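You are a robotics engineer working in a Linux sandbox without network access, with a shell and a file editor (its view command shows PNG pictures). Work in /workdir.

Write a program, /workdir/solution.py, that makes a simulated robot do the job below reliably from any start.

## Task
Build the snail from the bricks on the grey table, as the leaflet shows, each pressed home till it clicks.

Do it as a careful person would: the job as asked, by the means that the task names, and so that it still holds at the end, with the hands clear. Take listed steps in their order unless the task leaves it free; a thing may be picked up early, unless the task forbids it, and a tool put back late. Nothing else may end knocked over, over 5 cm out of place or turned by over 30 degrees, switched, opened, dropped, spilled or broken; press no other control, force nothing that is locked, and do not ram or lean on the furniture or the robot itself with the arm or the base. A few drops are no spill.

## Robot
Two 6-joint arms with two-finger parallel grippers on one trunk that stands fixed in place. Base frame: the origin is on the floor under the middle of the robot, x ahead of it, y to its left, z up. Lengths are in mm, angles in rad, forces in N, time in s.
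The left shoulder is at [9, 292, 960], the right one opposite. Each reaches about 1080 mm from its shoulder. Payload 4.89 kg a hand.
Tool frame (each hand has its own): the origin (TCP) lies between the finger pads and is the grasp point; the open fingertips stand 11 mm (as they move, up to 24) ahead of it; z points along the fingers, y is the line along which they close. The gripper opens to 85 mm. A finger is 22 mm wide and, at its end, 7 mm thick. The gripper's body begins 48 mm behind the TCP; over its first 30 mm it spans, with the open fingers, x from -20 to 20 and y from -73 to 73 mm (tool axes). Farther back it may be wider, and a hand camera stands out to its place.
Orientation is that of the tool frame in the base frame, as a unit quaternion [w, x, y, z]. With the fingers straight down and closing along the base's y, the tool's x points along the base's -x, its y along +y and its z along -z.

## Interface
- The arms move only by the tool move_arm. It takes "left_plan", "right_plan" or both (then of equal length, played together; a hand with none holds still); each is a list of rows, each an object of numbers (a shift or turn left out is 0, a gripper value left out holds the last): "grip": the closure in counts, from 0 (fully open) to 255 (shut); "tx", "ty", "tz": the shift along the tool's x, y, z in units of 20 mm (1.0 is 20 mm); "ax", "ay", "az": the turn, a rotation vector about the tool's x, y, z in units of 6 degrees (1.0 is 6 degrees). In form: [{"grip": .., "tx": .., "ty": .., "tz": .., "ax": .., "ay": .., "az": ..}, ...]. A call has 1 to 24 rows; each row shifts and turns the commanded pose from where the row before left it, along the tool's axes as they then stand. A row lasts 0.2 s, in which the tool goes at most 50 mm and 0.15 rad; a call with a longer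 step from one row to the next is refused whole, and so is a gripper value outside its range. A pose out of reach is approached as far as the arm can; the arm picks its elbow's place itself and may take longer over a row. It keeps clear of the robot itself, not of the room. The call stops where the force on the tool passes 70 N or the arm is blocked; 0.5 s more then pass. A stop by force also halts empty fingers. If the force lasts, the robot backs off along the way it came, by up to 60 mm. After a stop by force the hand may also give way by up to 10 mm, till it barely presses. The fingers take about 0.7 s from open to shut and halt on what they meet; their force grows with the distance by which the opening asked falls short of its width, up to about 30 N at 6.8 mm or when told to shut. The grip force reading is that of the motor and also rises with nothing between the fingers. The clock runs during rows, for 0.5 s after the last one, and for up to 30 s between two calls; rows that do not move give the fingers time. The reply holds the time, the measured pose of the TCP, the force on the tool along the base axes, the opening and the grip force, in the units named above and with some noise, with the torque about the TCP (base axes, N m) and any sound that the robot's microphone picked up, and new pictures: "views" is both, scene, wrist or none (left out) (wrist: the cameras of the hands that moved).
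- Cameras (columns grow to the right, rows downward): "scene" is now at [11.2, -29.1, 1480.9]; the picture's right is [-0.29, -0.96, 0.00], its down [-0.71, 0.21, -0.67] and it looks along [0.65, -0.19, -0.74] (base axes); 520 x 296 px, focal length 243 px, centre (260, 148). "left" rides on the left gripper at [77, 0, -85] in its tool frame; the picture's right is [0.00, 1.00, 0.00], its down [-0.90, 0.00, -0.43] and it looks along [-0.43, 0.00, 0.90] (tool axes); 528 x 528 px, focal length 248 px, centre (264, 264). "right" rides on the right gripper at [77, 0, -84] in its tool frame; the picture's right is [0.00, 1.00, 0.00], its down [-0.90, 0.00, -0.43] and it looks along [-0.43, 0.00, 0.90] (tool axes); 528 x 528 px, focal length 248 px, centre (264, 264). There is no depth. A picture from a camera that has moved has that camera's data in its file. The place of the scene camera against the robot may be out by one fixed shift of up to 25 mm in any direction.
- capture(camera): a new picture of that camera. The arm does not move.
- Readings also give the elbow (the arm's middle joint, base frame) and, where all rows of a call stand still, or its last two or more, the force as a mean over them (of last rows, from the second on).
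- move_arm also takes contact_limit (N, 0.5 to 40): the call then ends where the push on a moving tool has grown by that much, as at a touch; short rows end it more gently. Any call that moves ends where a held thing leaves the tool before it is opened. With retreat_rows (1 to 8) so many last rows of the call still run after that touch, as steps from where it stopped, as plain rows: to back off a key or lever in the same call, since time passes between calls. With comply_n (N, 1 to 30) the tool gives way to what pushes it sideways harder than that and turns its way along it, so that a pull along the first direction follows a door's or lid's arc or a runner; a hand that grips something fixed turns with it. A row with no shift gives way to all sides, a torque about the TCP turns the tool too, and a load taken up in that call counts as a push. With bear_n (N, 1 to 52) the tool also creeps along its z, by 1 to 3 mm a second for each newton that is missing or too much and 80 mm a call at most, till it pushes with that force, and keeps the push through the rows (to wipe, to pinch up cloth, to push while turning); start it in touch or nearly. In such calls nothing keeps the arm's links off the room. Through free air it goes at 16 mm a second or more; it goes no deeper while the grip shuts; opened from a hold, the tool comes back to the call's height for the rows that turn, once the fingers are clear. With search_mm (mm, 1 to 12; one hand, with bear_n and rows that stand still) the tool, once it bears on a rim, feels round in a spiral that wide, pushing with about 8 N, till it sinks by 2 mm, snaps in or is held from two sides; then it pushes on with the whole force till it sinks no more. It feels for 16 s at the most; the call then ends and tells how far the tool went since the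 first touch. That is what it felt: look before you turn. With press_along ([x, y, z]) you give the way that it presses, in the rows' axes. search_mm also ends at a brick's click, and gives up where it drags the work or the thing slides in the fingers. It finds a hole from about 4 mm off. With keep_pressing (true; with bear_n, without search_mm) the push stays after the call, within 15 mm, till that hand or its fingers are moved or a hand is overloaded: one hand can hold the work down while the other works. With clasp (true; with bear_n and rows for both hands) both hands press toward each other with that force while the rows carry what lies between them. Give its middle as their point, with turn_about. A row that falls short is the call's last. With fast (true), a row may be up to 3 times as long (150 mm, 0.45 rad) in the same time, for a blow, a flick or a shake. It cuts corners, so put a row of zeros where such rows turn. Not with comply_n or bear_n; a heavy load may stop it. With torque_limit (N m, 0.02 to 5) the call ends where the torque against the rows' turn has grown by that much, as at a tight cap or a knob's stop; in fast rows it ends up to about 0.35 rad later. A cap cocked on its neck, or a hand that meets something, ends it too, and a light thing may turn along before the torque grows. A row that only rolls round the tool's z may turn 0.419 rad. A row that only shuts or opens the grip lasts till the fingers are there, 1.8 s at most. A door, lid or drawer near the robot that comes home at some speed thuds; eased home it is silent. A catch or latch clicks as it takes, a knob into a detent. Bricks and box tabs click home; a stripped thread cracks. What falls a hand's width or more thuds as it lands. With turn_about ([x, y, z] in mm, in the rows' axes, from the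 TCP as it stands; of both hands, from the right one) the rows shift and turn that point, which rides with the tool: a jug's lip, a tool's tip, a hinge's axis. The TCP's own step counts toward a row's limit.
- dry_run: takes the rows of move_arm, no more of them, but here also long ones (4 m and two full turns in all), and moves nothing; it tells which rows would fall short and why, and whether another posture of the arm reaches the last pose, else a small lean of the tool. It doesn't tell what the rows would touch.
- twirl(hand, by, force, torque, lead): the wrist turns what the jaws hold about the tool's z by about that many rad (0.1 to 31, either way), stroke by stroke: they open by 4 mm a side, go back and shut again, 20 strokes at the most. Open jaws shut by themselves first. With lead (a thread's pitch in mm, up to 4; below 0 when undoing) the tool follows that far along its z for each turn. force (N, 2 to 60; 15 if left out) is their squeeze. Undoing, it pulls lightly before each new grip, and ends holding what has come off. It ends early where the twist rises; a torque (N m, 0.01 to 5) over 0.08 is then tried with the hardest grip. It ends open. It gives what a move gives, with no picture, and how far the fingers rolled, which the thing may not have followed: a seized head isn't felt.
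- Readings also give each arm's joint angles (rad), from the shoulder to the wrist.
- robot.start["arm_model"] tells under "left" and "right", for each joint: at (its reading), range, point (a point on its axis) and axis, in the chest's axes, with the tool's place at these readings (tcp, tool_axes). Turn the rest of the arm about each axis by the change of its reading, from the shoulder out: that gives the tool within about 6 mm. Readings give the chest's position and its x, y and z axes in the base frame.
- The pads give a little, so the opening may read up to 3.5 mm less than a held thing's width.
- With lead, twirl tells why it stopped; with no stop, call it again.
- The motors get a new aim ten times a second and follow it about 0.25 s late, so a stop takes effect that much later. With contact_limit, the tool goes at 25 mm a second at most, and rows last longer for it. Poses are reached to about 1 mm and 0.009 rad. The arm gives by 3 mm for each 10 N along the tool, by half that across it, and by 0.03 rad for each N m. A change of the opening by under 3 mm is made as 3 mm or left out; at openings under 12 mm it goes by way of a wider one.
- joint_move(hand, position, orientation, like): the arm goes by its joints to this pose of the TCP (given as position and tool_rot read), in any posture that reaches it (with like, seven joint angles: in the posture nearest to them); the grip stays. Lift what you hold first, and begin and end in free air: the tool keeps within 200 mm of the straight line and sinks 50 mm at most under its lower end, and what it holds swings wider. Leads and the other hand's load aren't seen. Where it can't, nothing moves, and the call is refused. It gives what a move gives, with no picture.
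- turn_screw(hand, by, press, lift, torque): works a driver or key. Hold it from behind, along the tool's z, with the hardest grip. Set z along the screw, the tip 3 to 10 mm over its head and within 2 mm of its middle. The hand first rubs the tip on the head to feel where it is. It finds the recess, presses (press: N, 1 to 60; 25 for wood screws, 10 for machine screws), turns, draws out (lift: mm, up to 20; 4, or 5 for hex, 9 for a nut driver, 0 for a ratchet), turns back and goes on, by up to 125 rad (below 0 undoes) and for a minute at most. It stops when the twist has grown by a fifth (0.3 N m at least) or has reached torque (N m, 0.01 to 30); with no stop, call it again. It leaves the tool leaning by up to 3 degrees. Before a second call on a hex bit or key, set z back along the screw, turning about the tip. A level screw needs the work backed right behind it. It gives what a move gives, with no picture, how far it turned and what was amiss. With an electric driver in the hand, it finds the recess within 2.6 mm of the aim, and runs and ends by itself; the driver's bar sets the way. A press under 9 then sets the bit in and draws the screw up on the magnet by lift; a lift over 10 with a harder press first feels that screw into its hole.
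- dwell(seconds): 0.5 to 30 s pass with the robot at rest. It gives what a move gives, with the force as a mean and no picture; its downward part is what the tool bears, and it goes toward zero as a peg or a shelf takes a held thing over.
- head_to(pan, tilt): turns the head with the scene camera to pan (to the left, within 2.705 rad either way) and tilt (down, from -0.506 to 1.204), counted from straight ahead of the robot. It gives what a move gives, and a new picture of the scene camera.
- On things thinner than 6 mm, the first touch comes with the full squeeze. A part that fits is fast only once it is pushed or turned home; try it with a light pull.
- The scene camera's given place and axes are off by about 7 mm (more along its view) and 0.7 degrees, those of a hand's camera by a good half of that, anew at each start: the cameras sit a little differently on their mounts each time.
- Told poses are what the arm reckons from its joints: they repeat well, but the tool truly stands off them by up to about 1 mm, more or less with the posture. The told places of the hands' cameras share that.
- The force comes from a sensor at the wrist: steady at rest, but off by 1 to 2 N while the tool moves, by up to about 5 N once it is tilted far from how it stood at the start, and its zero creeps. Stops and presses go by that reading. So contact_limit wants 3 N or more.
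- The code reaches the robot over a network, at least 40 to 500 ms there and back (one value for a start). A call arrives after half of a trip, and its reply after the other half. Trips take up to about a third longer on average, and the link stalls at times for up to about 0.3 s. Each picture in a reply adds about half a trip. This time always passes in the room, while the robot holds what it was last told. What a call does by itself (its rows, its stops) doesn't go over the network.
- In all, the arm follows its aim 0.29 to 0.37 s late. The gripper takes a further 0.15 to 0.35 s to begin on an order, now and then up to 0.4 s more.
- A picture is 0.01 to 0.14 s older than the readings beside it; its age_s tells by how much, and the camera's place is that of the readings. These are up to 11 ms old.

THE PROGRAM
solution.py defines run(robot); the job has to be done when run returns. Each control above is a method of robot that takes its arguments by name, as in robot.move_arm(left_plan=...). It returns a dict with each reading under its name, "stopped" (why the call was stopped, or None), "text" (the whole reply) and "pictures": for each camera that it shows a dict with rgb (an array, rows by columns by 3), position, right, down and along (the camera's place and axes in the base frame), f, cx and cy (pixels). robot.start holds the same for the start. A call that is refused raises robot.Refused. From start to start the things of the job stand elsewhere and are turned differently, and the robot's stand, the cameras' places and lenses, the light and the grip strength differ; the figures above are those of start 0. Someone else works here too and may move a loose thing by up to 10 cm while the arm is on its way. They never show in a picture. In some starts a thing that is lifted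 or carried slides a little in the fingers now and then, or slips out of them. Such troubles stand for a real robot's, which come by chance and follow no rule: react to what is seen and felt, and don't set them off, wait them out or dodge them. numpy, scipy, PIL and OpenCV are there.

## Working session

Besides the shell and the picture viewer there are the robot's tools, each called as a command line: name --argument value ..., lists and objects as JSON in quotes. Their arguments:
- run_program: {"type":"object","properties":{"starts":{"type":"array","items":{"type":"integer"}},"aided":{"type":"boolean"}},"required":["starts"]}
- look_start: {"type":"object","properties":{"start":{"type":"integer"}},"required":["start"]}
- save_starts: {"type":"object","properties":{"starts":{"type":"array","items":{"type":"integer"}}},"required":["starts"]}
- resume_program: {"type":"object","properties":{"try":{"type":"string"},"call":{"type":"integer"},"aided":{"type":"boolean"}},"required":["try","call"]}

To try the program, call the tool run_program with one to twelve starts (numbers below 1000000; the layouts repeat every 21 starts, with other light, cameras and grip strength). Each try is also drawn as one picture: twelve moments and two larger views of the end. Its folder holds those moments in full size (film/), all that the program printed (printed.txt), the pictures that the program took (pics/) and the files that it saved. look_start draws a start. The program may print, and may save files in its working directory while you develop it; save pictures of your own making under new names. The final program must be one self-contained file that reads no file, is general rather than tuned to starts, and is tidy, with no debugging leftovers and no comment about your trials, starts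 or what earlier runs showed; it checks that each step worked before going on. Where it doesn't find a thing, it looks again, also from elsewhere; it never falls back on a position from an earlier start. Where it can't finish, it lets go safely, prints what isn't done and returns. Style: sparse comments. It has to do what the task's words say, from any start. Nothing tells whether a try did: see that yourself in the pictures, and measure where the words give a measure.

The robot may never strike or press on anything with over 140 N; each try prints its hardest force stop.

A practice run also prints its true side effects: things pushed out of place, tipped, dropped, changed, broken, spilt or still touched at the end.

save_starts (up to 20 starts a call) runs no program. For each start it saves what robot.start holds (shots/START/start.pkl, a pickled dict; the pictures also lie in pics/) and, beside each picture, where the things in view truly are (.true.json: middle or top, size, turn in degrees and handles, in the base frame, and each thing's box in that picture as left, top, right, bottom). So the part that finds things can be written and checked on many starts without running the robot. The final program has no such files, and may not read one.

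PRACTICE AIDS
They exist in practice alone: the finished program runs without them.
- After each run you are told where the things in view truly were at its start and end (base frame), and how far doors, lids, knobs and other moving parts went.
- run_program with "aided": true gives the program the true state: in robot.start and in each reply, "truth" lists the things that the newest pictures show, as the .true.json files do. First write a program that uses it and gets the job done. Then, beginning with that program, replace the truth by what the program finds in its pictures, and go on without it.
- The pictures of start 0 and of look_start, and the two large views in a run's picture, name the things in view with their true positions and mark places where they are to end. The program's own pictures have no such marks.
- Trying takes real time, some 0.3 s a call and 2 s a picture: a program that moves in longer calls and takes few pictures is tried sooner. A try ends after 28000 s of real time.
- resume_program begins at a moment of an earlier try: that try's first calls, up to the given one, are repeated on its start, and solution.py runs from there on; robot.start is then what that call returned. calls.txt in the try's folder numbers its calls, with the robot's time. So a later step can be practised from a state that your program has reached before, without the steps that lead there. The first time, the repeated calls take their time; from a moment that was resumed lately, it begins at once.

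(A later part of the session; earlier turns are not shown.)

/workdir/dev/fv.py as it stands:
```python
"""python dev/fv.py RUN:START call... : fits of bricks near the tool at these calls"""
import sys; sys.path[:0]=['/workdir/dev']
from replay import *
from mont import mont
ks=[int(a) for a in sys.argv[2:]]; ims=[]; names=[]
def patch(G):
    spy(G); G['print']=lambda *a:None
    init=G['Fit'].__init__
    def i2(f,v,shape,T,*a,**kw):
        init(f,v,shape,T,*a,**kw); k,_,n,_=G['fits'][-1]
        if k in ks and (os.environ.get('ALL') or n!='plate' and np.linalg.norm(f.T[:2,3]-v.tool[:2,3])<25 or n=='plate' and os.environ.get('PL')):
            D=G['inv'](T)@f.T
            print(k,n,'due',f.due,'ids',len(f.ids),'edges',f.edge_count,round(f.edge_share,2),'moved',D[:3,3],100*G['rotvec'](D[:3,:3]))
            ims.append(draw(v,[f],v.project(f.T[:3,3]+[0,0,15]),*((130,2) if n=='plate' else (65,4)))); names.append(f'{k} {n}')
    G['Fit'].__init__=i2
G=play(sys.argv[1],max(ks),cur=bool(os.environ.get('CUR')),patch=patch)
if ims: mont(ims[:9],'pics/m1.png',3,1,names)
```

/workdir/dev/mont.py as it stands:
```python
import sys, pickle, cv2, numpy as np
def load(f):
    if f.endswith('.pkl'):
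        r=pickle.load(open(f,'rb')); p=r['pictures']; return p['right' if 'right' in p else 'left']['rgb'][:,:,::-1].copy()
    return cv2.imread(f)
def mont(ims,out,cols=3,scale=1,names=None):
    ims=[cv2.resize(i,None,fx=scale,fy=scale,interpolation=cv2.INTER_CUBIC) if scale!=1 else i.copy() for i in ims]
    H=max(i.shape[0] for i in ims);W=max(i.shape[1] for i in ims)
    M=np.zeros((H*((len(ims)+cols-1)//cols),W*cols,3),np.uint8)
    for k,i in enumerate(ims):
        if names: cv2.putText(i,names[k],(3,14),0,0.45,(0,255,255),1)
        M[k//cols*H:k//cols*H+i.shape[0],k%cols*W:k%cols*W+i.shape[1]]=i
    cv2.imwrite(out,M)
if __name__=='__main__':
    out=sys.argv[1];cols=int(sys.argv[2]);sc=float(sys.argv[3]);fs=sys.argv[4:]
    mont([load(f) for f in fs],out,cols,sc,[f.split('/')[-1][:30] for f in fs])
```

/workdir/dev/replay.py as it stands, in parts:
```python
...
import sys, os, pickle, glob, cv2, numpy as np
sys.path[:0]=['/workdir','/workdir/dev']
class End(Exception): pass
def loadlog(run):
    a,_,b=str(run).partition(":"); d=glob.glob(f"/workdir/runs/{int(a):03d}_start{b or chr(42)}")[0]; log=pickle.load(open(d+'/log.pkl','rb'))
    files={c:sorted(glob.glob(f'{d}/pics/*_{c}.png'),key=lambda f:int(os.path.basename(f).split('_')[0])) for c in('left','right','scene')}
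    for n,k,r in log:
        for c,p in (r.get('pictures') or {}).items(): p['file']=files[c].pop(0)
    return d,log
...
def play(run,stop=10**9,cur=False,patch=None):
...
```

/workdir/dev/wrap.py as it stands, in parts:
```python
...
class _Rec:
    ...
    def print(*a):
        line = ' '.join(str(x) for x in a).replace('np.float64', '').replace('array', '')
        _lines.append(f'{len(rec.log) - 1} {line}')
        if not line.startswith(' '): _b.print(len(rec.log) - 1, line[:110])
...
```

run_program --starts '[2,3,5,7,8,9,10,11,12,13,14,15]' --aided true

```text
start 2: the program ran to its end; ended at 439 s after 212 calls; force stops 0; side effects: snail is still touched; picture: runs/012_start2/film.png
truly, at the start (base frame, mm): green base plate middle [781.0, -348.0, 745.0], turned -163.0 degrees; yellow two-by-two sloped brick middle [641.0, -246.0, 752.0], turned 81.0 degrees; yellow two-by-four brick middle [951.0, -425.0, 752.0], turned 34.0 degrees; yellow two-by-three brick middle [648.0, -117.0, 752.0], turned -156.0 degrees; blue two-by-four brick middle [1006.0, -660.0, 752.0], turned -40.0 degrees; yellow two-by-two brick middle [497.0, -156.0, 752.0], turned -174.0 degrees; red two-by-two brick middle [906.0, -572.0, 752.0], turned 117.0 degrees; pink two-by-two brick middle [693.0, -213.0, 752.0], turned -58.0 degrees; yellow two-by-three brick middle [714.0, -147.0, 752.0], turned 161.0 degrees; blue two-by-two sloped brick middle [498.0, 11.0, 752.0], turned 63.0 degrees; blue two-by-two sloped brick middle [578.0, -101.0, 752.0], turned -42.0 degrees; white round brick middle [604.0, -313.0, 752.0], turned -119.0 degrees; snail leaflet middle [892.0, -156.0, 887.0], turned -48.0 degrees
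truly, at the end (base frame, mm): green base plate middle [787.0, -353.0, 745.0], turned -162.0 degrees; yellow two-by-two sloped brick middle [726.0, -373.0, 758.0], turned -162.0 degrees; yellow two-by-four brick middle [771.0, -358.0, 758.0], turned 18.0 degrees; yellow two-by-three brick middle [840.0, -336.0, 796.0], turned -162.0 degrees; blue two-by-four brick middle [772.0, -358.0, 777.0], turned -162.0 degrees; yellow two-by-two brick middle [832.0, -339.0, 777.0], turned -162.0 degrees; red two-by-two brick middle [756.0, -363.0, 796.0], turned 18.0 degrees; pink two-by-two brick middle [787.0, -353.0, 796.0], turned -72.0 degrees; yellow two-by-three brick middle [825.0, -341.0, 758.0], turned -162.0 degrees; blue two-by-two sloped brick middle [498.0, 11.0, 752.0], turned 63.0 degrees; blue two-by-two sloped brick middle [739.0, -370.0, 910.0], turned -162.0 degrees; white round brick middle [604.0, -313.0, 752.0], turned -119.0 degrees; snail leaflet middle [892.0, -156.0, 887.0], turned -48.0 degrees
70 relocate blue 2x4
98 again: the yellow 2x2 is not where it was 209.3
180 again: the plate has moved 390.6
182 again: no clear way 393.4
184 again: no clear way 396.2
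187 again: no clear way 401.1
189 again: no clear way 404.3
191 again: no clear way 407.1
193 again: no clear way 410.0
195 again: no clear way 412.9
197 again: no clear way 415.7
200 again: no clear way 420.6
202 again: no clear way 423.6
204 again: no clear way 426.4
206 again: no clear way 429.3
209 again: no clear way 434.1
211 again: no clear way 437.2

start 3: the program ran to its end; ended at 63 s after 29 calls; force stops 0; side effects: none; picture: runs/012_start3/film.png
truly, at the start (base frame, mm): green base plate middle [786.0, -321.0, 745.0], turned 132.0 degrees; yellow two-by-two sloped brick middle [759.0, -421.0, 752.0], turned 23.0 degrees; yellow two-by-four brick middle [1091.0, -561.0, 752.0], turned -89.0 degrees; yellow two-by-three brick middle [655.0, -261.0, 752.0], turned 85.0 degrees; blue two-by-four brick middle [821.0, -490.0, 752.0], turned -115.0 degrees; yellow two-by-two brick middle [727.0, -141.0, 752.0], turned 117.0 degrees; red two-by-two brick middle [914.0, -397.0, 752.0], turned -124.0 degrees; pink two-by-two brick middle [640.0, -172.0, 752.0], turned -158.0 degrees; yellow two-by-three brick middle [592.0, -220.0, 752.0], turned -46.0 degrees; blue two-by-two sloped brick middle [792.0, -197.0, 752.0], turned 30.0 degrees; blue two-by-two sloped brick middle [459.0, -104.0, 752.0], turned -25.0 degrees; white round brick middle [551.0, -63.0, 752.0], turned -8.0 degrees
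truly, at the end (base frame, mm): green base plate middle [786.0, -321.0, 745.0], turned 132.0 degrees; yellow two-by-two sloped brick middle [759.0, -421.0, 752.0], turned 23.0 degrees; yellow two-by-four brick middle [1091.0, -561.0, 752.0], turned -89.0 degrees; yellow two-by-three brick middle [655.0, -261.0, 752.0], turned 85.0 degrees; blue two-by-four brick middle [821.0, -490.0, 752.0], turned -115.0 degrees; yellow two-by-two brick middle [727.0, -141.0, 752.0], turned 117.0 degrees; red two-by-two brick middle [914.0, -397.0, 752.0], turned -124.0 degrees; pink two-by-two brick middle [640.0, -172.0, 752.0], turned -158.0 degrees; yellow two-by-three brick middle [592.0, -220.0, 752.0], turned -46.0 degrees; blue two-by-two sloped brick middle [792.0, -197.0, 752.0], turned 30.0 degrees; blue two-by-two sloped brick middle [459.0, -104.0, 752.0], turned -25.0 degrees; white round brick middle [551.0, -63.0, 752.0], turned -8.0 degrees; snail leaflet middle [942.0, -204.0, 887.0], turned -46.0 degrees
8 again: the fingers missed the plate
13 again: the fingers missed the plate
18 again: the fingers missed the plate
23 again: the fingers missed the plate
28 again: the fingers missed the plate
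29 GIVEUP the plate could not be measured

start 5: the program ran to its end; ended at 430 s after 192 calls; force stops 0; side effects: none; picture: runs/012_start5/film.png
truly, at the start (base frame, mm): green base plate middle [818.0, -407.0, 745.0], turned -124.0 degrees; yellow two-by-two sloped brick middle [570.0, -145.0, 752.0], turned 4.0 degrees; yellow two-by-four brick middle [964.0, -465.0, 752.0], turned -155.0 degrees; yellow two-by-three brick middle [660.0, -264.0, 752.0], turned -38.0 degrees; blue two-by-four brick middle [954.0, -604.0, 752.0], turned -21.0 degrees; yellow two-by-two brick middle [775.0, -297.0, 752.0], turned -10.0 degrees; red two-by-two brick middle [842.0, -523.0, 752.0], turned -26.0 degrees; pink two-by-two brick middle [725.0, -345.0, 752.0], turned -19.0 degrees; yellow two-by-three brick middle [526.0, -208.0, 752.0], turned 59.0 degrees; blue two-by-two sloped brick middle [640.0, -125.0, 752.0], turned 117.0 degrees; blue two-by-two sloped brick middle [651.0, -329.0, 752.0], turned -145.0 degrees; white round brick middle [706.0, -199.0, 752.0], turned 160.0 degrees
truly, at the end (base frame, mm): green base plate middle [817.0, -410.0, 745.0], turned -124.0 degrees; yellow two-by-two sloped brick middle [782.0, -463.0, 758.0], turned -124.0 degrees; yellow two-by-four brick middle [809.0, -423.0, 758.0], turned -124.0 degrees; yellow two-by-three brick middle [840.0, -377.0, 758.0], turned 56.0 degrees; blue two-by-four brick middle [809.0, -423.0, 777.0], turned 56.0 degrees; yellow two-by-two brick middle [845.0, -370.0, 777.0], turned -34.0 degrees; red two-by-two brick middle [800.0, -437.0, 796.0], turned -124.0 degrees; pink two-by-two brick middle [818.0, -410.0, 796.0], turned -34.0 degrees; yellow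 two-by-three brick middle [849.0, -364.0, 797.0], turned 56.0 degrees; blue two-by-two sloped brick middle [818.0, -410.0, 816.0], turned 56.0 degrees; blue two-by-two sloped brick middle [800.0, -437.0, 816.0], turned -124.0 degrees; white round brick middle [845.0, -370.0, 816.0], turned 146.0 degrees; snail leaflet middle [955.0, -212.0, 887.0], turned -43.0 degrees

start 7: the program ran to its end; ended at 412 s after 197 calls; force stops 0; side effects: none; picture: runs/012_start7/film.png
truly, at the start (base frame, mm): green base plate middle [801.0, -322.0, 745.0], turned 83.0 degrees; yellow two-by-two sloped brick middle [556.0, -122.0, 752.0], turned 49.0 degrees; yellow two-by-four brick middle [880.0, -449.0, 752.0], turned 165.0 degrees; yellow two-by-three brick middle [732.0, -118.0, 752.0], turned 132.0 degrees; blue two-by-four brick middle [1008.0, -454.0, 752.0], turned 119.0 degrees; yellow two-by-two brick middle [725.0, -439.0, 752.0], turned 131.0 degrees; red two-by-two brick middle [953.0, -580.0, 752.0], turned 76.0 degrees; pink two-by-two brick middle [598.0, -220.0, 752.0], turned 72.0 degrees; yellow two-by-three brick middle [669.0, -184.0, 752.0], turned -157.0 degrees; blue two-by-two sloped brick middle [528.0, -66.0, 752.0], turned 11.0 degrees; blue two-by-two sloped brick middle [412.0, -87.0, 752.0], turned -29.0 degrees; white round brick middle [645.0, -112.0, 752.0], turned 151.0 degrees; snail leaflet middle [931.0, -176.0, 887.0], turned -45.0 degrees
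truly, at the end (base frame, mm): green base plate middle [804.0, -319.0, 745.0], turned 83.0 degrees; yellow two-by-two sloped brick middle [796.0, -383.0, 758.0], turned -97.0 degrees; yellow two-by-four brick middle [802.0, -335.0, 758.0], turned 83.0 degrees; yellow two-by-three brick middle [811.0, -264.0, 797.0], turned 83.0 degrees; blue two-by-four brick middle [802.0, -335.0, 777.0], turned 83.0 degrees; yellow two-by-two brick middle [810.0, -272.0, 777.0], turned 173.0 degrees; pink two-by-two brick middle [804.0, -319.0, 796.0], turned 83.0 degrees; yellow two-by-three brick middle [809.0, -280.0, 758.0], turned -97.0 degrees; blue two-by-two sloped brick middle [800.0, -351.0, 816.0], turned -97.0 degrees; blue two-by-two sloped brick middle [804.0, -319.0, 816.0], turned 83.0 degrees; white round brick middle [810.0, -272.0, 816.0], turned 173.0 degrees; snail leaflet middle [931.0, -176.0, 887.0], turned -45.0 degrees
73 relocate blue 2x4
137 relocate yellow 2x3

start 8: the program ran to its end; ended at 424 s after 207 calls; force stops 0; side effects: none; picture: runs/012_start8/film.png
truly, at the start (base frame, mm): green base plate middle [871.0, -378.0, 745.0], turned -49.0 degrees; yellow two-by-two sloped brick middle [637.0, -213.0, 752.0], turned 75.0 degrees; yellow two-by-four brick middle [1048.0, -579.0, 752.0], turned -105.0 degrees; yellow two-by-three brick middle [738.0, -299.0, 752.0], turned 154.0 degrees; blue two-by-four brick middle [886.0, -555.0, 752.0], turned 127.0 degrees; yellow two-by-two brick middle [825.0, -475.0, 752.0], turned -173.0 degrees; red two-by-two brick middle [954.0, -533.0, 752.0], turned -13.0 degrees; pink two-by-two brick middle [790.0, -195.0, 752.0], turned 14.0 degrees; yellow two-by-three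 brick middle [542.0, -111.0, 752.0], turned 105.0 degrees; blue two-by-two sloped brick middle [652.0, -127.0, 752.0], turned 9.0 degrees; blue two-by-two sloped brick middle [577.0, 35.0, 752.0], turned -154.0 degrees; white round brick middle [704.0, -242.0, 752.0], turned -119.0 degrees; snail leaflet middle [975.0, -227.0, 887.0], turned -45.0 degrees
truly, at the end (base frame, mm): green base plate middle [875.0, -379.0, 745.0], turned -47.0 degrees; yellow two-by-two sloped brick middle [831.0, -332.0, 758.0], turned 133.0 degrees; yellow two-by-four brick middle [864.0, -367.0, 758.0], turned -47.0 degrees; yellow two-by-three brick middle [902.0, -408.0, 758.0], turned 133.0 degrees; yellow two-by-two brick middle [907.0, -414.0, 777.0], turned -137.0 degrees; red two-by-two brick middle [853.0, -355.0, 797.0], turned 43.0 degrees; pink two-by-two brick middle [875.0, -379.0, 797.0], turned 43.0 degrees; yellow two-by-three brick middle [913.0, -420.0, 797.0], turned -47.0 degrees; blue two-by-two sloped brick middle [853.0, -355.0, 816.0], turned 133.0 degrees; blue two-by-two sloped brick middle [875.0, -379.0, 816.0], turned -47.0 degrees; white round brick middle [907.0, -414.0, 816.0], turned 133.0 degrees; snail leaflet middle [975.0, -227.0, 887.0], turned -45.0 degrees
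23 relocate yellow 2x4

start 9: the program ran to its end; ended at 395 s after 190 calls; force stops 0; side effects: none; picture: runs/012_start9/film.png
truly, at the start (base frame, mm): green base plate middle [752.0, -320.0, 745.0], turned 41.0 degrees; yellow two-by-two sloped brick middle [554.0, -237.0, 752.0], turned 50.0 degrees; yellow two-by-four brick middle [956.0, -492.0, 752.0], turned 121.0 degrees; yellow two-by-three brick middle [618.0, -164.0, 752.0], turned -25.0 degrees; blue two-by-four brick middle [1086.0, -547.0, 752.0], turned 48.0 degrees; yellow two-by-two brick middle [532.0, -26.0, 752.0], turned -36.0 degrees; red two-by-two brick middle [871.0, -376.0, 752.0], turned 109.0 degrees; pink two-by-two brick middle [497.0, -70.0, 752.0], turned -103.0 degrees; yellow two-by-three brick middle [525.0, -144.0, 752.0], turned -56.0 degrees; blue two-by-two sloped brick middle [392.0, -38.0, 752.0], turned -149.0 degrees; blue two-by-two sloped brick middle [741.0, -185.0, 752.0], turned 108.0 degrees; white round brick middle [674.0, -203.0, 752.0], turned -121.0 degrees
truly, at the end (base frame, mm): green base plate middle [753.0, -322.0, 745.0], turned 40.0 degrees; yellow two-by-two sloped brick middle [704.0, -363.0, 758.0], turned -140.0 degrees; yellow two-by-four brick middle [741.0, -332.0, 758.0], turned 40.0 degrees; yellow two-by-three brick middle [784.0, -296.0, 758.0], turned 40.0 degrees; blue two-by-four brick middle [741.0, -332.0, 777.0], turned 40.0 degrees; yellow two-by-two brick middle [790.0, -291.0, 777.0], turned -50.0 degrees; red two-by-two brick middle [729.0, -342.0, 797.0], turned 40.0 degrees; pink two-by-two brick middle [753.0, -322.0, 797.0], turned -140.0 degrees; yellow two-by-three brick middle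 [796.0, -286.0, 797.0], turned 40.0 degrees; blue two-by-two sloped brick middle [753.0, -322.0, 816.0], turned 40.0 degrees; blue two-by-two sloped brick middle [729.0, -342.0, 816.0], turned -140.0 degrees; white round brick middle [790.0, -291.0, 816.0], turned 40.0 degrees; snail leaflet middle [956.0, -215.0, 887.0], turned -47.0 degrees
70 relocate blue 2x4

start 10: the program ran to its end; ended at 427 s after 216 calls; force stops 0; side effects: none; picture: runs/012_start10/film.png
truly, at the start (base frame, mm): green base plate middle [737.0, -306.0, 745.0], turned 133.0 degrees; yellow two-by-two sloped brick middle [863.0, -268.0, 752.0], turned -105.0 degrees; yellow two-by-four brick middle [1059.0, -601.0, 752.0], turned 122.0 degrees; yellow two-by-three brick middle [665.0, -183.0, 752.0], turned 47.0 degrees; blue two-by-four brick middle [848.0, -403.0, 752.0], turned -156.0 degrees; yellow two-by-two brick middle [539.0, 19.0, 752.0], turned -13.0 degrees; red two-by-two brick middle [962.0, -646.0, 752.0], turned -172.0 degrees; pink two-by-two brick middle [707.0, -37.0, 752.0], turned 177.0 degrees; yellow two-by-three brick middle [569.0, -200.0, 752.0], turned -106.0 degrees; blue two-by-two sloped brick middle [498.0, -171.0, 752.0], turned 115.0 degrees; blue two-by-two sloped brick middle [715.0, -131.0, 752.0], turned -112.0 degrees; white round brick middle [404.0, -41.0, 752.0], turned 150.0 degrees; snail leaflet middle [939.0, -192.0, 887.0], turned -45.0 degrees
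truly, at the end (base frame, mm): green base plate middle [737.0, -306.0, 745.0], turned 133.0 degrees; yellow two-by-two sloped brick middle [694.0, -260.0, 758.0], turned 133.0 degrees; yellow two-by-three brick middle [765.0, -336.0, 758.0], turned -47.0 degrees; blue two-by-four brick middle [727.0, -295.0, 777.0], turned 133.0 degrees; yellow two-by-two brick middle [770.0, -342.0, 777.0], turned -47.0 degrees; pink two-by-two brick middle [738.0, -306.0, 796.0], turned 133.0 degrees; yellow two-by-three brick middle [776.0, -347.0, 797.0], turned -47.0 degrees; blue two-by-two sloped brick middle [738.0, -307.0, 816.0], turned -47.0 degrees; blue two-by-two sloped brick middle [716.0, -283.0, 816.0], turned 133.0 degrees; white round brick middle [771.0, -341.0, 816.0], turned -47.0 degrees; snail leaflet middle [939.0, -192.0, 887.0], turned -45.0 degrees
19 relocate yellow 2x4
48 again: the yellow slope is not where it was 109.9
126 relocate red 2x2

start 11: the program ran to its end; ended at 446 s after 176 calls; force stops 0; side effects: none; picture: runs/012_start11/film.png
truly, at the start (base frame, mm): green base plate middle [820.0, -290.0, 745.0], turned -39.0 degrees; yellow two-by-two sloped brick middle [568.0, -214.0, 752.0], turned 142.0 degrees; yellow two-by-four brick middle [894.0, -488.0, 752.0], turned 53.0 degrees; yellow two-by-three brick middle [461.0, -55.0, 752.0], turned 144.0 degrees; blue two-by-four brick middle [977.0, -420.0, 752.0], turned 76.0 degrees; yellow two-by-two brick middle [721.0, -376.0, 752.0], turned -63.0 degrees; red two-by-two brick middle [838.0, -449.0, 752.0], turned -176.0 degrees; pink two-by-two brick middle [620.0, -319.0, 752.0], turned -128.0 degrees; yellow two-by-three brick middle [488.0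, -153.0, 752.0], turned -177.0 degrees; blue two-by-two sloped brick middle [375.0, -82.0, 752.0], turned 131.0 degrees; blue two-by-two sloped brick middle [639.0, 33.0, 752.0], turned -122.0 degrees; white round brick middle [667.0, -260.0, 752.0], turned 28.0 degrees; snail leaflet middle [923.0, -186.0, 887.0], turned -42.0 degrees
truly, at the end (base frame, mm): green base plate middle [823.0, -289.0, 745.0], turned -38.0 degrees; yellow two-by-two sloped brick middle [773.0, -250.0, 758.0], turned 142.0 degrees; yellow two-by-four brick middle [811.0, -280.0, 758.0], turned 142.0 degrees; yellow two-by-three brick middle [868.0, -324.0, 796.0], turned -38.0 degrees; yellow two-by-two brick middle [861.0, -319.0, 777.0], turned -38.0 degrees; red two-by-two brick middle [798.0, -270.0, 796.0], turned -128.0 degrees; pink two-by-two brick middle [824.0, -289.0, 796.0], turned -128.0 degrees; yellow two-by-three brick middle [855.0, -314.0, 758.0], turned 142.0 degrees; blue two-by-two sloped brick middle [824.0, -289.0, 816.0], turned -38.0 degrees; blue two-by-two sloped brick middle [798.0, -270.0, 816.0], turned 142.0 degrees; white round brick middle [862.0, -319.0, 816.0], turned -38.0 degrees; snail leaflet middle [923.0, -186.0, 887.0], turned -42.0 degrees

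start 12: the program ran to its end; ended at 484 s after 207 calls; force stops 0; side effects: none; picture: runs/012_start12/film.png
truly, at the start (base frame, mm): green base plate middle [950.0, -475.0, 745.0], turned 58.0 degrees; yellow two-by-two sloped brick middle [656.0, -188.0, 752.0], turned -95.0 degrees; yellow two-by-four brick middle [828.0, -444.0, 752.0], turned 52.0 degrees; yellow two-by-three brick middle [721.0, -360.0, 752.0], turned -148.0 degrees; blue two-by-four brick middle [1096.0, -562.0, 752.0], turned -3.0 degrees; yellow two-by-two brick middle [825.0, -353.0, 752.0], turned 21.0 degrees; red two-by-two brick middle [988.0, -670.0, 752.0], turned 31.0 degrees; pink two-by-two brick middle [693.0, -274.0, 752.0], turned 71.0 degrees; yellow two-by-three brick middle [624.0, -328.0, 752.0], turned -65.0 degrees; blue two-by-two sloped brick middle [498.0, -72.0, 752.0], turned -177.0 degrees; blue two-by-two sloped brick middle [779.0, -193.0, 752.0], turned -2.0 degrees; white round brick middle [541.0, 36.0, 752.0], turned 17.0 degrees; snail leaflet middle [920.0, -170.0, 887.0], turned -47.0 degrees
truly, at the end (base frame, mm): green base plate middle [922.0, -474.0, 745.0], turned 57.0 degrees; yellow two-by-two sloped brick middle [888.0, -527.0, 758.0], turned -123.0 degrees; yellow two-by-four brick middle [914.0, -487.0, 758.0], turned 57.0 degrees; yellow two-by-three brick middle [944.0, -440.0, 758.0], turned -123.0 degrees; yellow two-by-two brick middle [948.0, -433.0, 777.0], turned -33.0 degrees; red two-by-two brick middle [905.0, -500.0, 797.0], turned -33.0 degrees; pink two-by-two brick middle [922.0, -474.0, 797.0], turned 57.0 degrees; yellow two-by-three brick middle [953.0, -427.0, 797.0], turned -123.0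 degrees; blue two-by-two sloped brick middle [922.0, -474.0, 816.0], turned 57.0 degrees; blue two-by-two sloped brick middle [905.0, -500.0, 816.0], turned -123.0 degrees; white round brick middle [948.0, -433.0, 816.0], turned 58.0 degrees; snail leaflet middle [920.0, -170.0, 887.0], turned -47.0 degrees
24 move plate
77 relocate blue 2x4
118 relocate red 2x2

start 13: the program ran to its end; ended at 544 s after 208 calls; force stops 0; side effects: none; picture: runs/012_start13/film.png
truly, at the start (base frame, mm): green base plate middle [753.0, -388.0, 745.0], turned 131.0 degrees; yellow two-by-two sloped brick middle [801.0, -237.0, 752.0], turned 5.0 degrees; yellow two-by-four brick middle [937.0, -385.0, 752.0], turned 28.0 degrees; yellow two-by-three brick middle [682.0, -199.0, 752.0], turned -53.0 degrees; blue two-by-four brick middle [1067.0, -549.0, 752.0], turned 154.0 degrees; yellow two-by-two brick middle [597.0, -219.0, 752.0], turned -149.0 degrees; red two-by-two brick middle [942.0, -463.0, 752.0], turned 57.0 degrees; pink two-by-two brick middle [594.0, -129.0, 752.0], turned -122.0 degrees; yellow two-by-three brick middle [592.0, -300.0, 752.0], turned -63.0 degrees; blue two-by-two sloped brick middle [748.0, -148.0, 752.0], turned 73.0 degrees; blue two-by-two sloped brick middle [848.0, -287.0, 752.0], turned 28.0 degrees; white round brick middle [525.0, -76.0, 752.0], turned 140.0 degrees
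truly, at the end (base frame, mm): green base plate middle [783.0, -452.0, 745.0], turned 131.0 degrees; yellow two-by-two sloped brick middle [741.0, -404.0, 758.0], turned 131.0 degrees; yellow two-by-three brick middle [820.0, -494.0, 796.0], turned 131.0 degrees; blue two-by-four brick middle [773.0, -440.0, 777.0], turned 131.0 degrees; yellow two-by-two brick middle [815.0, -488.0, 777.0], turned 131.0 degrees; pink two-by-two brick middle [783.0, -452.0, 796.0], turned -139.0 degrees; yellow two-by-three brick middle [810.0, -482.0, 758.0], turned 132.0 degrees; blue two-by-two sloped brick middle [783.0, -452.0, 816.0], turned -49.0 degrees; blue two-by-two sloped brick middle [762.0, -428.0, 816.0], turned 131.0 degrees; white round brick middle [815.0, -488.0, 816.0], turned 131.0 degrees; snail leaflet middle [939.0, -192.0, 887.0], turned -45.0 degrees
5 again: the plate has moved
71 relocate blue 2x4
183 again: the white round left the fingers 478.7
192 again: the white round left the fingers 502.8

start 14: the program ran to its end; ended at 464 s after 227 calls; force stops 0; side effects: none; picture: runs/012_start14/film.png
truly, at the start (base frame, mm): green base plate middle [954.0, -494.0, 745.0], turned 30.0 degrees; yellow two-by-two sloped brick middle [718.0, -248.0, 752.0], turned -89.0 degrees; yellow two-by-four brick middle [824.0, -402.0, 752.0], turned -126.0 degrees; yellow two-by-three brick middle [729.0, -149.0, 752.0], turned 147.0 degrees; blue two-by-four brick middle [1069.0, -682.0, 752.0], turned -47.0 degrees; yellow two-by-two brick middle [655.0, -343.0, 752.0], turned 164.0 degrees; red two-by-two brick middle [734.0, -332.0, 752.0], turned 27.0 degrees; pink two-by-two brick middle [514.0, -161.0, 752.0], turned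 160.0 degrees; yellow two-by-three brick middle [870.0, -292.0, 752.0], turned 127.0 degrees; blue two-by-two sloped brick middle [635.0, -118.0, 752.0], turned 162.0 degrees; blue two-by-two sloped brick middle [529.0, -80.0, 752.0], turned 42.0 degrees; white round brick middle [447.0, -87.0, 752.0], turned 100.0 degrees
truly, at the end (base frame, mm): green base plate middle [914.0, -465.0, 745.0], turned 20.0 degrees; yellow two-by-two sloped brick middle [854.0, -487.0, 758.0], turned -160.0 degrees; yellow two-by-four brick middle [899.0, -470.0, 758.0], turned -160.0 degrees; yellow two-by-three brick middle [966.0, -445.0, 796.0], turned -159.0 degrees; blue two-by-four brick middle [899.0, -470.0, 777.0], turned -160.0 degrees; yellow two-by-two brick middle [959.0, -448.0, 777.0], turned -160.0 degrees; red two-by-two brick middle [884.0, -476.0, 797.0], turned 20.0 degrees; pink two-by-two brick middle [914.0, -465.0, 797.0], turned 110.0 degrees; yellow two-by-three brick middle [951.0, -451.0, 758.0], turned -160.0 degrees; blue two-by-two sloped brick middle [884.0, -476.0, 816.0], turned -159.0 degrees; blue two-by-two sloped brick middle [914.0, -465.0, 816.0], turned 21.0 degrees; white round brick middle [959.0, -448.0, 816.0], turned 20.0 degrees; snail leaflet middle [939.0, -192.0, 887.0], turned -45.0 degrees
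23 move plate
83 relocate blue 2x4
165 again: the brick has shifted in the fingers 341.3
178 again: the brick has shifted in the fingers 365.8

start 15: the program ran to its end; ended at 423 s after 206 calls; force stops 0; side effects: none; picture: runs/012_start15/film.png
truly, at the start (base frame, mm): green base plate middle [806.0, 225.0, 745.0], turned -87.0 degrees; yellow two-by-two sloped brick middle [770.0, 380.0, 752.0], turned -122.0 degrees; yellow two-by-four brick middle [632.0, 196.0, 752.0], turned -162.0 degrees; yellow two-by-three brick middle [859.0, 422.0, 752.0], turned -83.0 degrees; blue two-by-four brick middle [532.0, 67.0, 752.0], turned -73.0 degrees; yellow two-by-two brick middle [1126.0, 420.0, 752.0], turned 144.0 degrees; red two-by-two brick middle [574.0, 125.0, 752.0], turned 61.0 degrees; pink two-by-two brick middle [934.0, 358.0, 752.0], turned -178.0 degrees; yellow two-by-three brick middle [1011.0, 488.0, 752.0], turned 135.0 degrees; blue two-by-two sloped brick middle [887.0, 497.0, 752.0], turned 13.0 degrees; blue two-by-two sloped brick middle [947.0, 458.0, 752.0], turned 7.0 degrees; white round brick middle [696.0, 306.0, 752.0], turned 48.0 degrees; snail leaflet middle [939.0, 121.0, 887.0], turned -135.0 degrees
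truly, at the end (base frame, mm): green base plate middle [808.0, 223.0, 745.0], turned -87.0 degrees; yellow two-by-two sloped brick middle [805.0, 287.0, 758.0], turned 93.0 degrees; yellow two-by-four brick middle [807.0, 239.0, 758.0], turned -87.0 degrees; yellow two-by-three brick middle [810.0, 183.0, 758.0], turned -87.0 degrees; blue two-by-four brick middle [807.0, 239.0, 777.0], turned -87.0 degrees; yellow two-by-two brick middle [811.0, 175.0, 777.0], turned 93.0 degrees; yellow two-by-three brick middle [811.0, 167.0, 797.0], turned 93.0 degrees; blue two-by-two sloped brick middle [808.0, 223.0, 816.0], turned -87.0 degrees; blue two-by-two sloped brick middle [806.0, 255.0, 816.0], turned 93.0 degrees; white round brick middle [811.0, 175.0, 816.0], turned 3.0 degrees; snail leaflet middle [939.0, 121.0, 887.0], turned -135.0 degrees
99 relocate yellow 2x2
147 relocate yellow 2x3
```

```bash
cd /workdir; python dev/replay.py calls 12:3 4 9; grep -h " level" runs/012*/full.txt; sed -n '/^16[0-9] /,$p' runs/012_start2/full.txt | head -16; python dev/replay.py calls 12:2 172 184; grep -h -B3 -A3 wiggle runs/012*/full.txt | cut -c1-100 | head -70
```

```text
4 move 11 g 0 [806.6, -286.8, 864.3] 85.3 [-0.6, -0.2, 0.2]   PIC
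5 move 3 g 255 [783.8, -325.3, 818.3] 0.0 [0.3, 0.3, 0.1]   PIC
6 move 1 [783.8, -325.1, 795.4] 0.0 [-0.3, -0.2, 0.1]   
7 move 15 4 [784.1, -325.2, 774.6] 0.0 [-0.3, -0.7, 0.3]   
8 move 1 [783.7, -325.2, 817.9] 0.0 [-0.4, -0.6, 0.1]   
19  level 739.87 mount [-6.07  2.03  1.85] leaflet 116 [ 902.47 -233.01  739.87] -45.5 220.0 15.9 [] 53.3
20  level 739.97 mount [-0.76 -2.19 -4.77] leaflet 218 [ 880.82 -233.92  739.97] -41.6 213.0 15.8 [] 63.6
24  level 740.22 mount [ 3.71 -0.67  2.34] leaflet 157 [ 877.51 -219.13  740.22] -46.1 209.0 16.1 [] 73.5
20  level 739.86 mount [1.33 4.53 2.21] leaflet 161 [ 899.57 -243.12  739.86] -45.2 201.0 16.2 [] 65.9
23  level 740.25 mount [1.31 0.42 8.77] leaflet 187 [ 903.46 -244.03  740.25] -44.7 204.0 16.3 [] 65.2
22  level 740.07 mount [0.47 3.19 1.06] leaflet 96 [892.69 162.63 740.07] -135.8 218.0 15.6 [] 64.8
18  level 739.86 mount [-2.73  5.    1.07] leaflet 211 [ 844.12 -200.05  739.86] -47.8 214.0 16.1 [] 50.5
18  level 739.64 mount [ 0.79 -0.12  3.46] leaflet 108 [ 922.86 -256.8   739.64] -42.9 204.0 15.5 [] 57.1
23  level 739.82 mount [-1.88 -0.99  1.15] leaflet 200 [ 888.82 -219.53  739.82] -44.9 214.0 15.8 [] 65.1
23  level 739.78 mount [ 2.51 -2.66  5.28] leaflet 109 [ 931.57 -265.97  739.78] -44.8 211.0 16.5 [] 64.7
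19  level 739.75 mount [-1.61 -0.   -1.92] leaflet 68 [ 912.37 -258.54  739.75] -46.7 216.0 16.2 [] 53.9
160    measure True True (([0.09, 0.6 , 0.  ]), (0.63))
161  take yellow 2x3 349.2
168    hold [ 0.99 -0.41 -0.61] [-0.04 -2.08 -0.1 ]
170    hold [ 0.35  0.55 -0.64] [ 0.19 -1.4   0.02]
171    hover (([ 0.05, -0.37,  6.67]), (0.45))
172    press True (([ 0.46, -0.19,  0.3 ]), (0.58))
173    measure True False (([ 1.05, -0.15, -0.  ]), (1.09))
174  take blue slope 377.2
180    hold [ 1.26 -0.33 -1.11] [ 0.12 -0.47  0.31]
180 again: the plate has moved 390.6
182 again: no clear way 393.4
184 again: no clear way 396.2
187 again: no clear way 401.1
189 again: no clear way 404.3
191 again: no clear way 407.1
193 again: no clear way 410.0
172 move 12 14 [831.6, -339.3, 814.8] 31.4 [0.3, 0.5, 0.5] click ight hand): the force on the tool changed by as mu PIC
173 move 2 g 117 [831.6, -339.3, 814.8] 46.2 [0.4, 0.6, -0.3]   PIC
174 move 1 [830.8, -339.3, 841.9] 46.2 [0.6, 0.1, -0.7]   
175 move 12 g 117 [575.1, -100.3, 808.8] 46.2 [0.7, 0.3, -0.2]   PIC
176 move 1 [575.2, -100.3, 790.3] 46.2 [0.7, 0.4, -0.2]   
177 move 6 5 [575.2, -100.3, 771.0] 46.2 [0.4, 0.2, -0.2]   
178 move 1 g 255 [575.2, -100.4, 771.0] 31.4 [0.7, 0.3, -0.2]   
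179 move 2 [575.0, -100.4, 808.6] 31.4 [1.0, 0.3, -0.7]   
180 move 16 [757.7, -362.4, 869.5] 31.4 [0.4, 0.5, -0.5]   PIC
181 move 1 [757.8, -362.1, 895.0] 31.4 [0.9, 0.4, -1.0]   
182 move 2 [740.3, -369.3, 868.4] 31.4 [1.0, 0.4, -0.5]   PIC
183 move 1 [740.6, -368.9, 893.6] 31.4 [0.3, 0.3, -1.0]   
38    hover (([-0.07, -0.41,  6.44]), (0.44))
39    press False (([ 0.13, -0.21,  2.94]), (0.27))
39    measure False True (([ 0.28, -0.16,  3.31]), (0.43))
40    wiggle False (([ 1.53, -0.29,  3.31]), (1.68))
44    top True 0.0
46    measure True True (([ 0.19, -0.09, -0.  ]), (0.25))
47  take yellow slope 107.4
--
62    hover (([0.24, 1.35, 7.08]), (1.38))
63    press False (([0.34, 1.35, 3.98]), (1.4))
63    measure False True (([0.2 , 1.54, 3.95]), (1.57))
64    wiggle False (([1.11, 0.71, 4.13]), (1.35))
68    top False 4.4
70    measure False True (([1.01, 1.83, 4.11]), (2.13))
73    hold [ 0.4   0.53 -0.44] [ 0.21 -2.77  0.43]
76    hover (([ 0.15, -0.22,  6.78]), (0.34))
77    press False (([-0.17,  0.25,  4.66]), (0.33))
77    measure False True (([-0.49,  0.06,  4.22]), (0.52))
78    wiggle True (([ 0.54, -0.18,  0.13]), (0.6))
79    measure True True (([ 0.32,  0.1 , -0.  ]), (0.36))
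80  take yellow 2x3 167.7
86    hold [-1.22  0.65  0.2 ] [ 0.55  0.15 -0.18]
--
30    hover (([0.46, 0.19, 6.08]), (0.61))
31    press False (([0.07, 0.69, 4.38]), (0.8))
31    measure False True (([0.42, 0.73, 4.18]), (0.98))
32    wiggle False (([1.04, 0.69, 2.78]), (1.39))
36    top True 0.1
38    measure True True (([ 0.01, -0.04,  0.  ]), (0.06))
39  take yellow slope 110.8
--
190    hover (([ 0.4 , -0.1 ,  6.59]), (0.47))
191    press False (([ 0.57, -0.09,  4.29]), (0.58))
191    measure False True (([ 0.35, -0.15,  3.73]), (0.38))
192    wiggle True (([ 0.51, -0.22, -0.27]), (0.63))
193    measure True True (([-0.14, -0.03, -0.  ]), (0.15))
194  take white round 452.1
200    hold [ 1.68  0.64 -1.1 ] [ 0.    0.85 -0.95]
--
90    hover (([ 0.07, -0.03,  6.56]), (0.24))
91    press False (([-0.03, -0.13,  3.06]), (0.27))
91    measure False True (([0.06, 0.34, 3.27]), (0.39))
92    wiggle False (([ 1.14, -0.95,  3.27]), (1.56))
96    top True 0.1
98    measure True True (([ 0.19, -0.12,  0.  ]), (0.27))
99 relocate yellow 2x2
--
131    hover (([ 0.17, -0.1 ,  6.37]), (0.25))
132    press False (([ 0.32, -0.24,  3.67]), (0.45))
132    measure False True (([ 0.18, -0.14,  3.1 ]), (0.35))
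133    wiggle True (([ 0.36, -0.24, -1.  ]), (0.56))
134    measure True True (([-0.11,  0.01, -0.  ]), (0.13))
135  take pink 2x2 285.2
141    hold [-0.03  0.14 -0.  ] [ 0.1  -0.25 -0.77]
--
27    hover (([0.5 , 0.23, 6.1 ]), (0.6))
28    press False (([ 0.77, -0.58,  3.7 ]), (1.06))
28    measure False True (([-0.16, -0.72,  4.07]), (0.81))
29    wiggle False (([ 0.04, -0.82,  4.07]), (0.89))
33    top True 0.2
35    measure True True (([0.07, 0.19, 0.  ]), (0.22))
36  take yellow slope 88.2
--
114    hover (([ 0.  , -0.32,  6.78]), (0.32))
115    press False (([0.54, 0.14, 4.29]), (0.56))
115    measure False True (([1.49, 0.31, 3.85]), (1.58))
116    wiggle False (([ 1.66, -0.5 ,  3.95]), (1.85))
120    top False 4.2
122    measure False True (([-0.75,  1.7 ,  3.89]), (2.03))
125    hold [ 0.06 -0.7   0.33] [-0.43 -0.57  0.41]
```

```bash
cd /workdir; PL=1 python dev/fv.py 12:2 178 180; cp pics/m1.png pics/m2.png;  python dev/fv.py 12:14 165 178; python -c "
import cv2,numpy as np
a=cv2.imread('pics/m1.png')[:520];b=cv2.imread('pics/m2.png');cv2.imwrite('pics/m1.png',np.vstack([b,a]))"
```

```text
180 slope due 2 ids 2 edges 65 0.95 moved [ 1.26 -0.33 -1.11] [ 0.12 -0.47  0.31]
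180 slope due 2 ids 2 edges 60 1.0 moved [ 0.38 -0.37 -0.03] [ 0.   -0.03  0.27]
180 plate due 42 ids 29 edges 62 0.98 moved [ 0.76 -0.73  0.17] [-0.    0.    0.21]
165 slope due 2 ids 1 edges 55 0.96 moved [-0.11  0.48 -1.23] [-0.24 -6.4  -0.42]
178 slope due 2 ids 1 edges 51 0.96 moved [ 0.58  0.67 -0.93] [-0.4  -7.27 -0.77]
```

View /workdir/pics/m1.png

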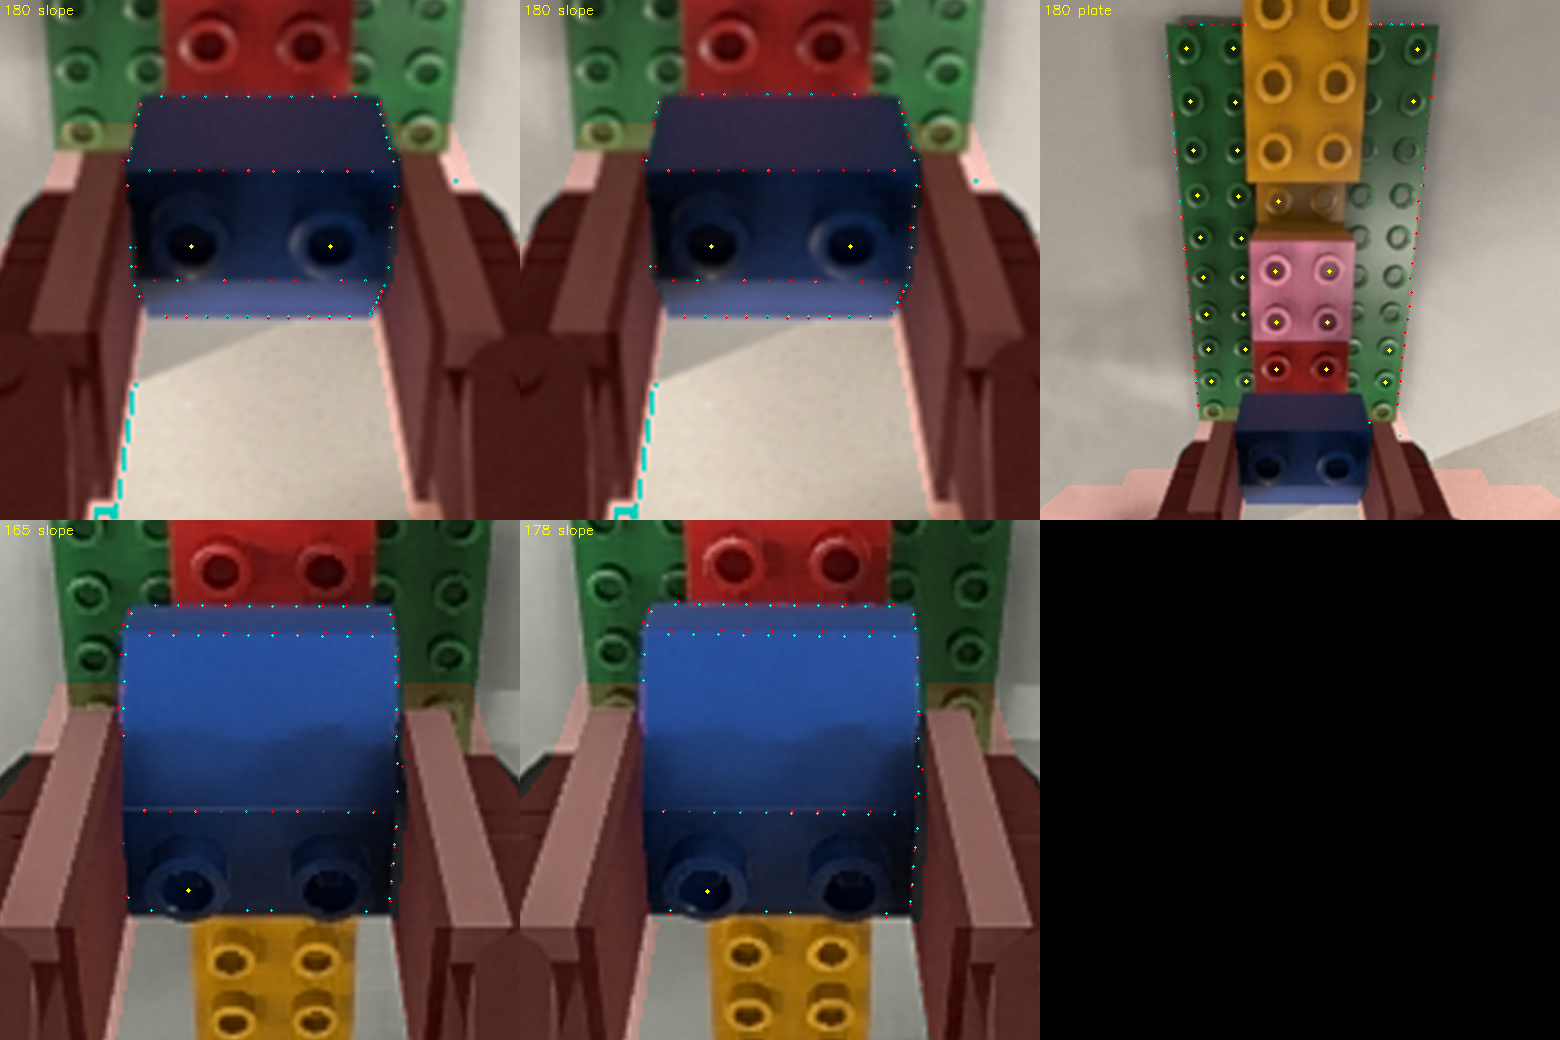

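```bash
cd /workdir; grep -l "hover ((\[0.24, 1.35" runs/012*/full.txt; python dev/replay.py calls 12:10 57 64 | cut -c1-70; python - <<'E'
import sys,glob,re; sys.path[:0]=['dev']
from replay import *
d,log=loadlog('12:10')
for k in range(58,63): print(k,[round(v*20,2) for n,v in log[k][1]['right_plan'][0].items() if n[0]=='t'],log[k][2]['right_position'],log[k][2]['right_tool_rot'])
H=[]
for f in glob.glob('runs/012*/full.txt')+glob.glob('runs/011*/full.txt'):
    for l in open(f):
        if ' hold ' in l:
            v=[float(x) for x in re.findall(r'-?\d+\.\d*',l)]
            if max(abs(np.array(v[:3])))>2.2 or max(abs(np.array(v[3:])))>5: print(f,l.strip())
E
cat > dev/dump.py <<'E'
import sys; sys.path[:0]=['/workdir/dev']
from replay import *
out=[]
def patch(G):
    G['print']=lambda *a:None
    m=G['Builder'].check_hold
    def m2(self,view):
        before=self.hold; r=m(self,view); out.append((G['rob'].k,self.arm.reply['pictures'][self.arm.hand],self.mount,self.arm.pose,self.arm.gap,self.held.kind,self.held.colour,before,self.hold)); return r
    G['Builder'].check_hold=m2
for run in sys.argv[1:]:
    out.clear(); play(run,patch=patch)
    pickle.dump(out,open(f'/tmp/hold_{run}.pkl','wb'))
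E
export OMP_NUM_THREADS=1 OPENBLAS_NUM_THREADS=1; time (python dev/dump.py 12:5 12:7 12:8 12:9 12:13 & python dev/dump.py 12:10 12:11 12:12 12:14 12:15; wait)
```

```text
runs/012_start10/full.txt
57 move 1 [695.8, -260.9, 804.6] 31.6 [0.1, -0.7, 0.6]   
58 move 7 5 [696.1, -260.9, 784.6] 31.6 [-0.2, -0.1, 0.5]   PIC
59 move 1 [697.2, -261.1, 783.6] 31.6 [-0.1, -0.4, 0.2]   
60 move 1 [697.6, -262.8, 783.9] 31.6 [-0.4, 0.1, -0.1]   
61 move 1 [697.6, -262.8, 783.9] 31.6 [-0.5, 0.4, 0.0]   
62 move 1 [697.5, -260.6, 783.8] 31.6 [-0.3, -0.7, 0.4]   
63 move 12 14 [697.6, -260.6, 780.7] 31.6 [-0.3, -0.4, 2.4]  ght hand)
58 [0.01, 0.0, 3.33] [696.1, -260.9, 784.6] [0.001, 0.395, 0.918, 0.0]
59 [-1.62, 0.13, 1.31] [697.2, -261.1, 783.6] [0.001, 0.395, 0.918, 0.0]
60 [-0.73, -0.69, 0.0] [697.6, -262.8, 783.9] [0.001, 0.395, 0.918, 0.0]
61 [0.73, 0.69, -0.0] [697.6, -262.8, 783.9] [0.001, 0.395, 0.918, 0.0]
62 [0.73, 0.69, -0.0] [697.5, -260.6, 783.8] [0.001, 0.395, 0.918, 0.0]
runs/012_start14/full.txt 191    hold [-0.1   0.18 -1.18] [-0.74 -7.28 -1.33]
runs/012_start2/full.txt 42    hold [ 2.09  0.41 -0.93] [-0.14 -5.14 -0.25]
runs/012_start13/full.txt 60    hold [-0.54  0.63 -2.57] [-0.1  -0.5  -0.34]
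runs/012_start13/full.txt 143    hold [-1.35 -0.31 -3.03] [ 0.23  4.5  -0.18]
runs/012_start13/full.txt 169    hold [1.68 0.05 1.  ] [ 0.2  -7.29 -0.24]
runs/012_start9/full.txt 42    hold [-0.91  0.86 -1.82] [ -0.86 -12.86  -1.64]
runs/012_start9/full.txt 44    hold [0.41 0.15 1.52] [ 0.61 10.27  1.56]
runs/012_start15/full.txt 53    hold [0.   0.88 0.33] [-0.07 -5.01 -0.07]
runs/012_start12/full.txt 170    hold [ 2.25 -1.22 -1.89] [ 0.27  0.43 -0.02]
runs/012_start5/full.txt 46    hold [ 2.57 -0.13 -1.48] [ 0.05 -0.64 -0.07]
runs/012_start5/full.txt 156    hold [ 0.37 -0.2  -0.34] [-0.54 -7.42 -1.08]
runs/011_start15/full.txt 45    hold [ 0.19  0.68 -1.13] [ 0.07 -8.8   0.2 ]
runs/011_start15/full.txt 102    hold [ 2.64 -0.34 -0.05] [-0.65 -1.26  1.25]
runs/011_start15/full.txt 269    hold [ 1.6  -0.23 -2.26] [ 0.16 -0.17 -0.81]
runs/011_start1/full.txt 82    hold [ 3.18 -0.27  0.25] [0.22 1.23 0.63]
runs/011_start0/full.txt 198    hold [-0.28  0.52 -2.66] [ 0.14 -1.51  0.24]
runs/011_start12/full.txt 51    hold [ 1.95 -0.09 -2.61] [ 0.33  1.25 -0.58]
real	2m57.302s
user	5m31.068s
sys	0m11.965s
```

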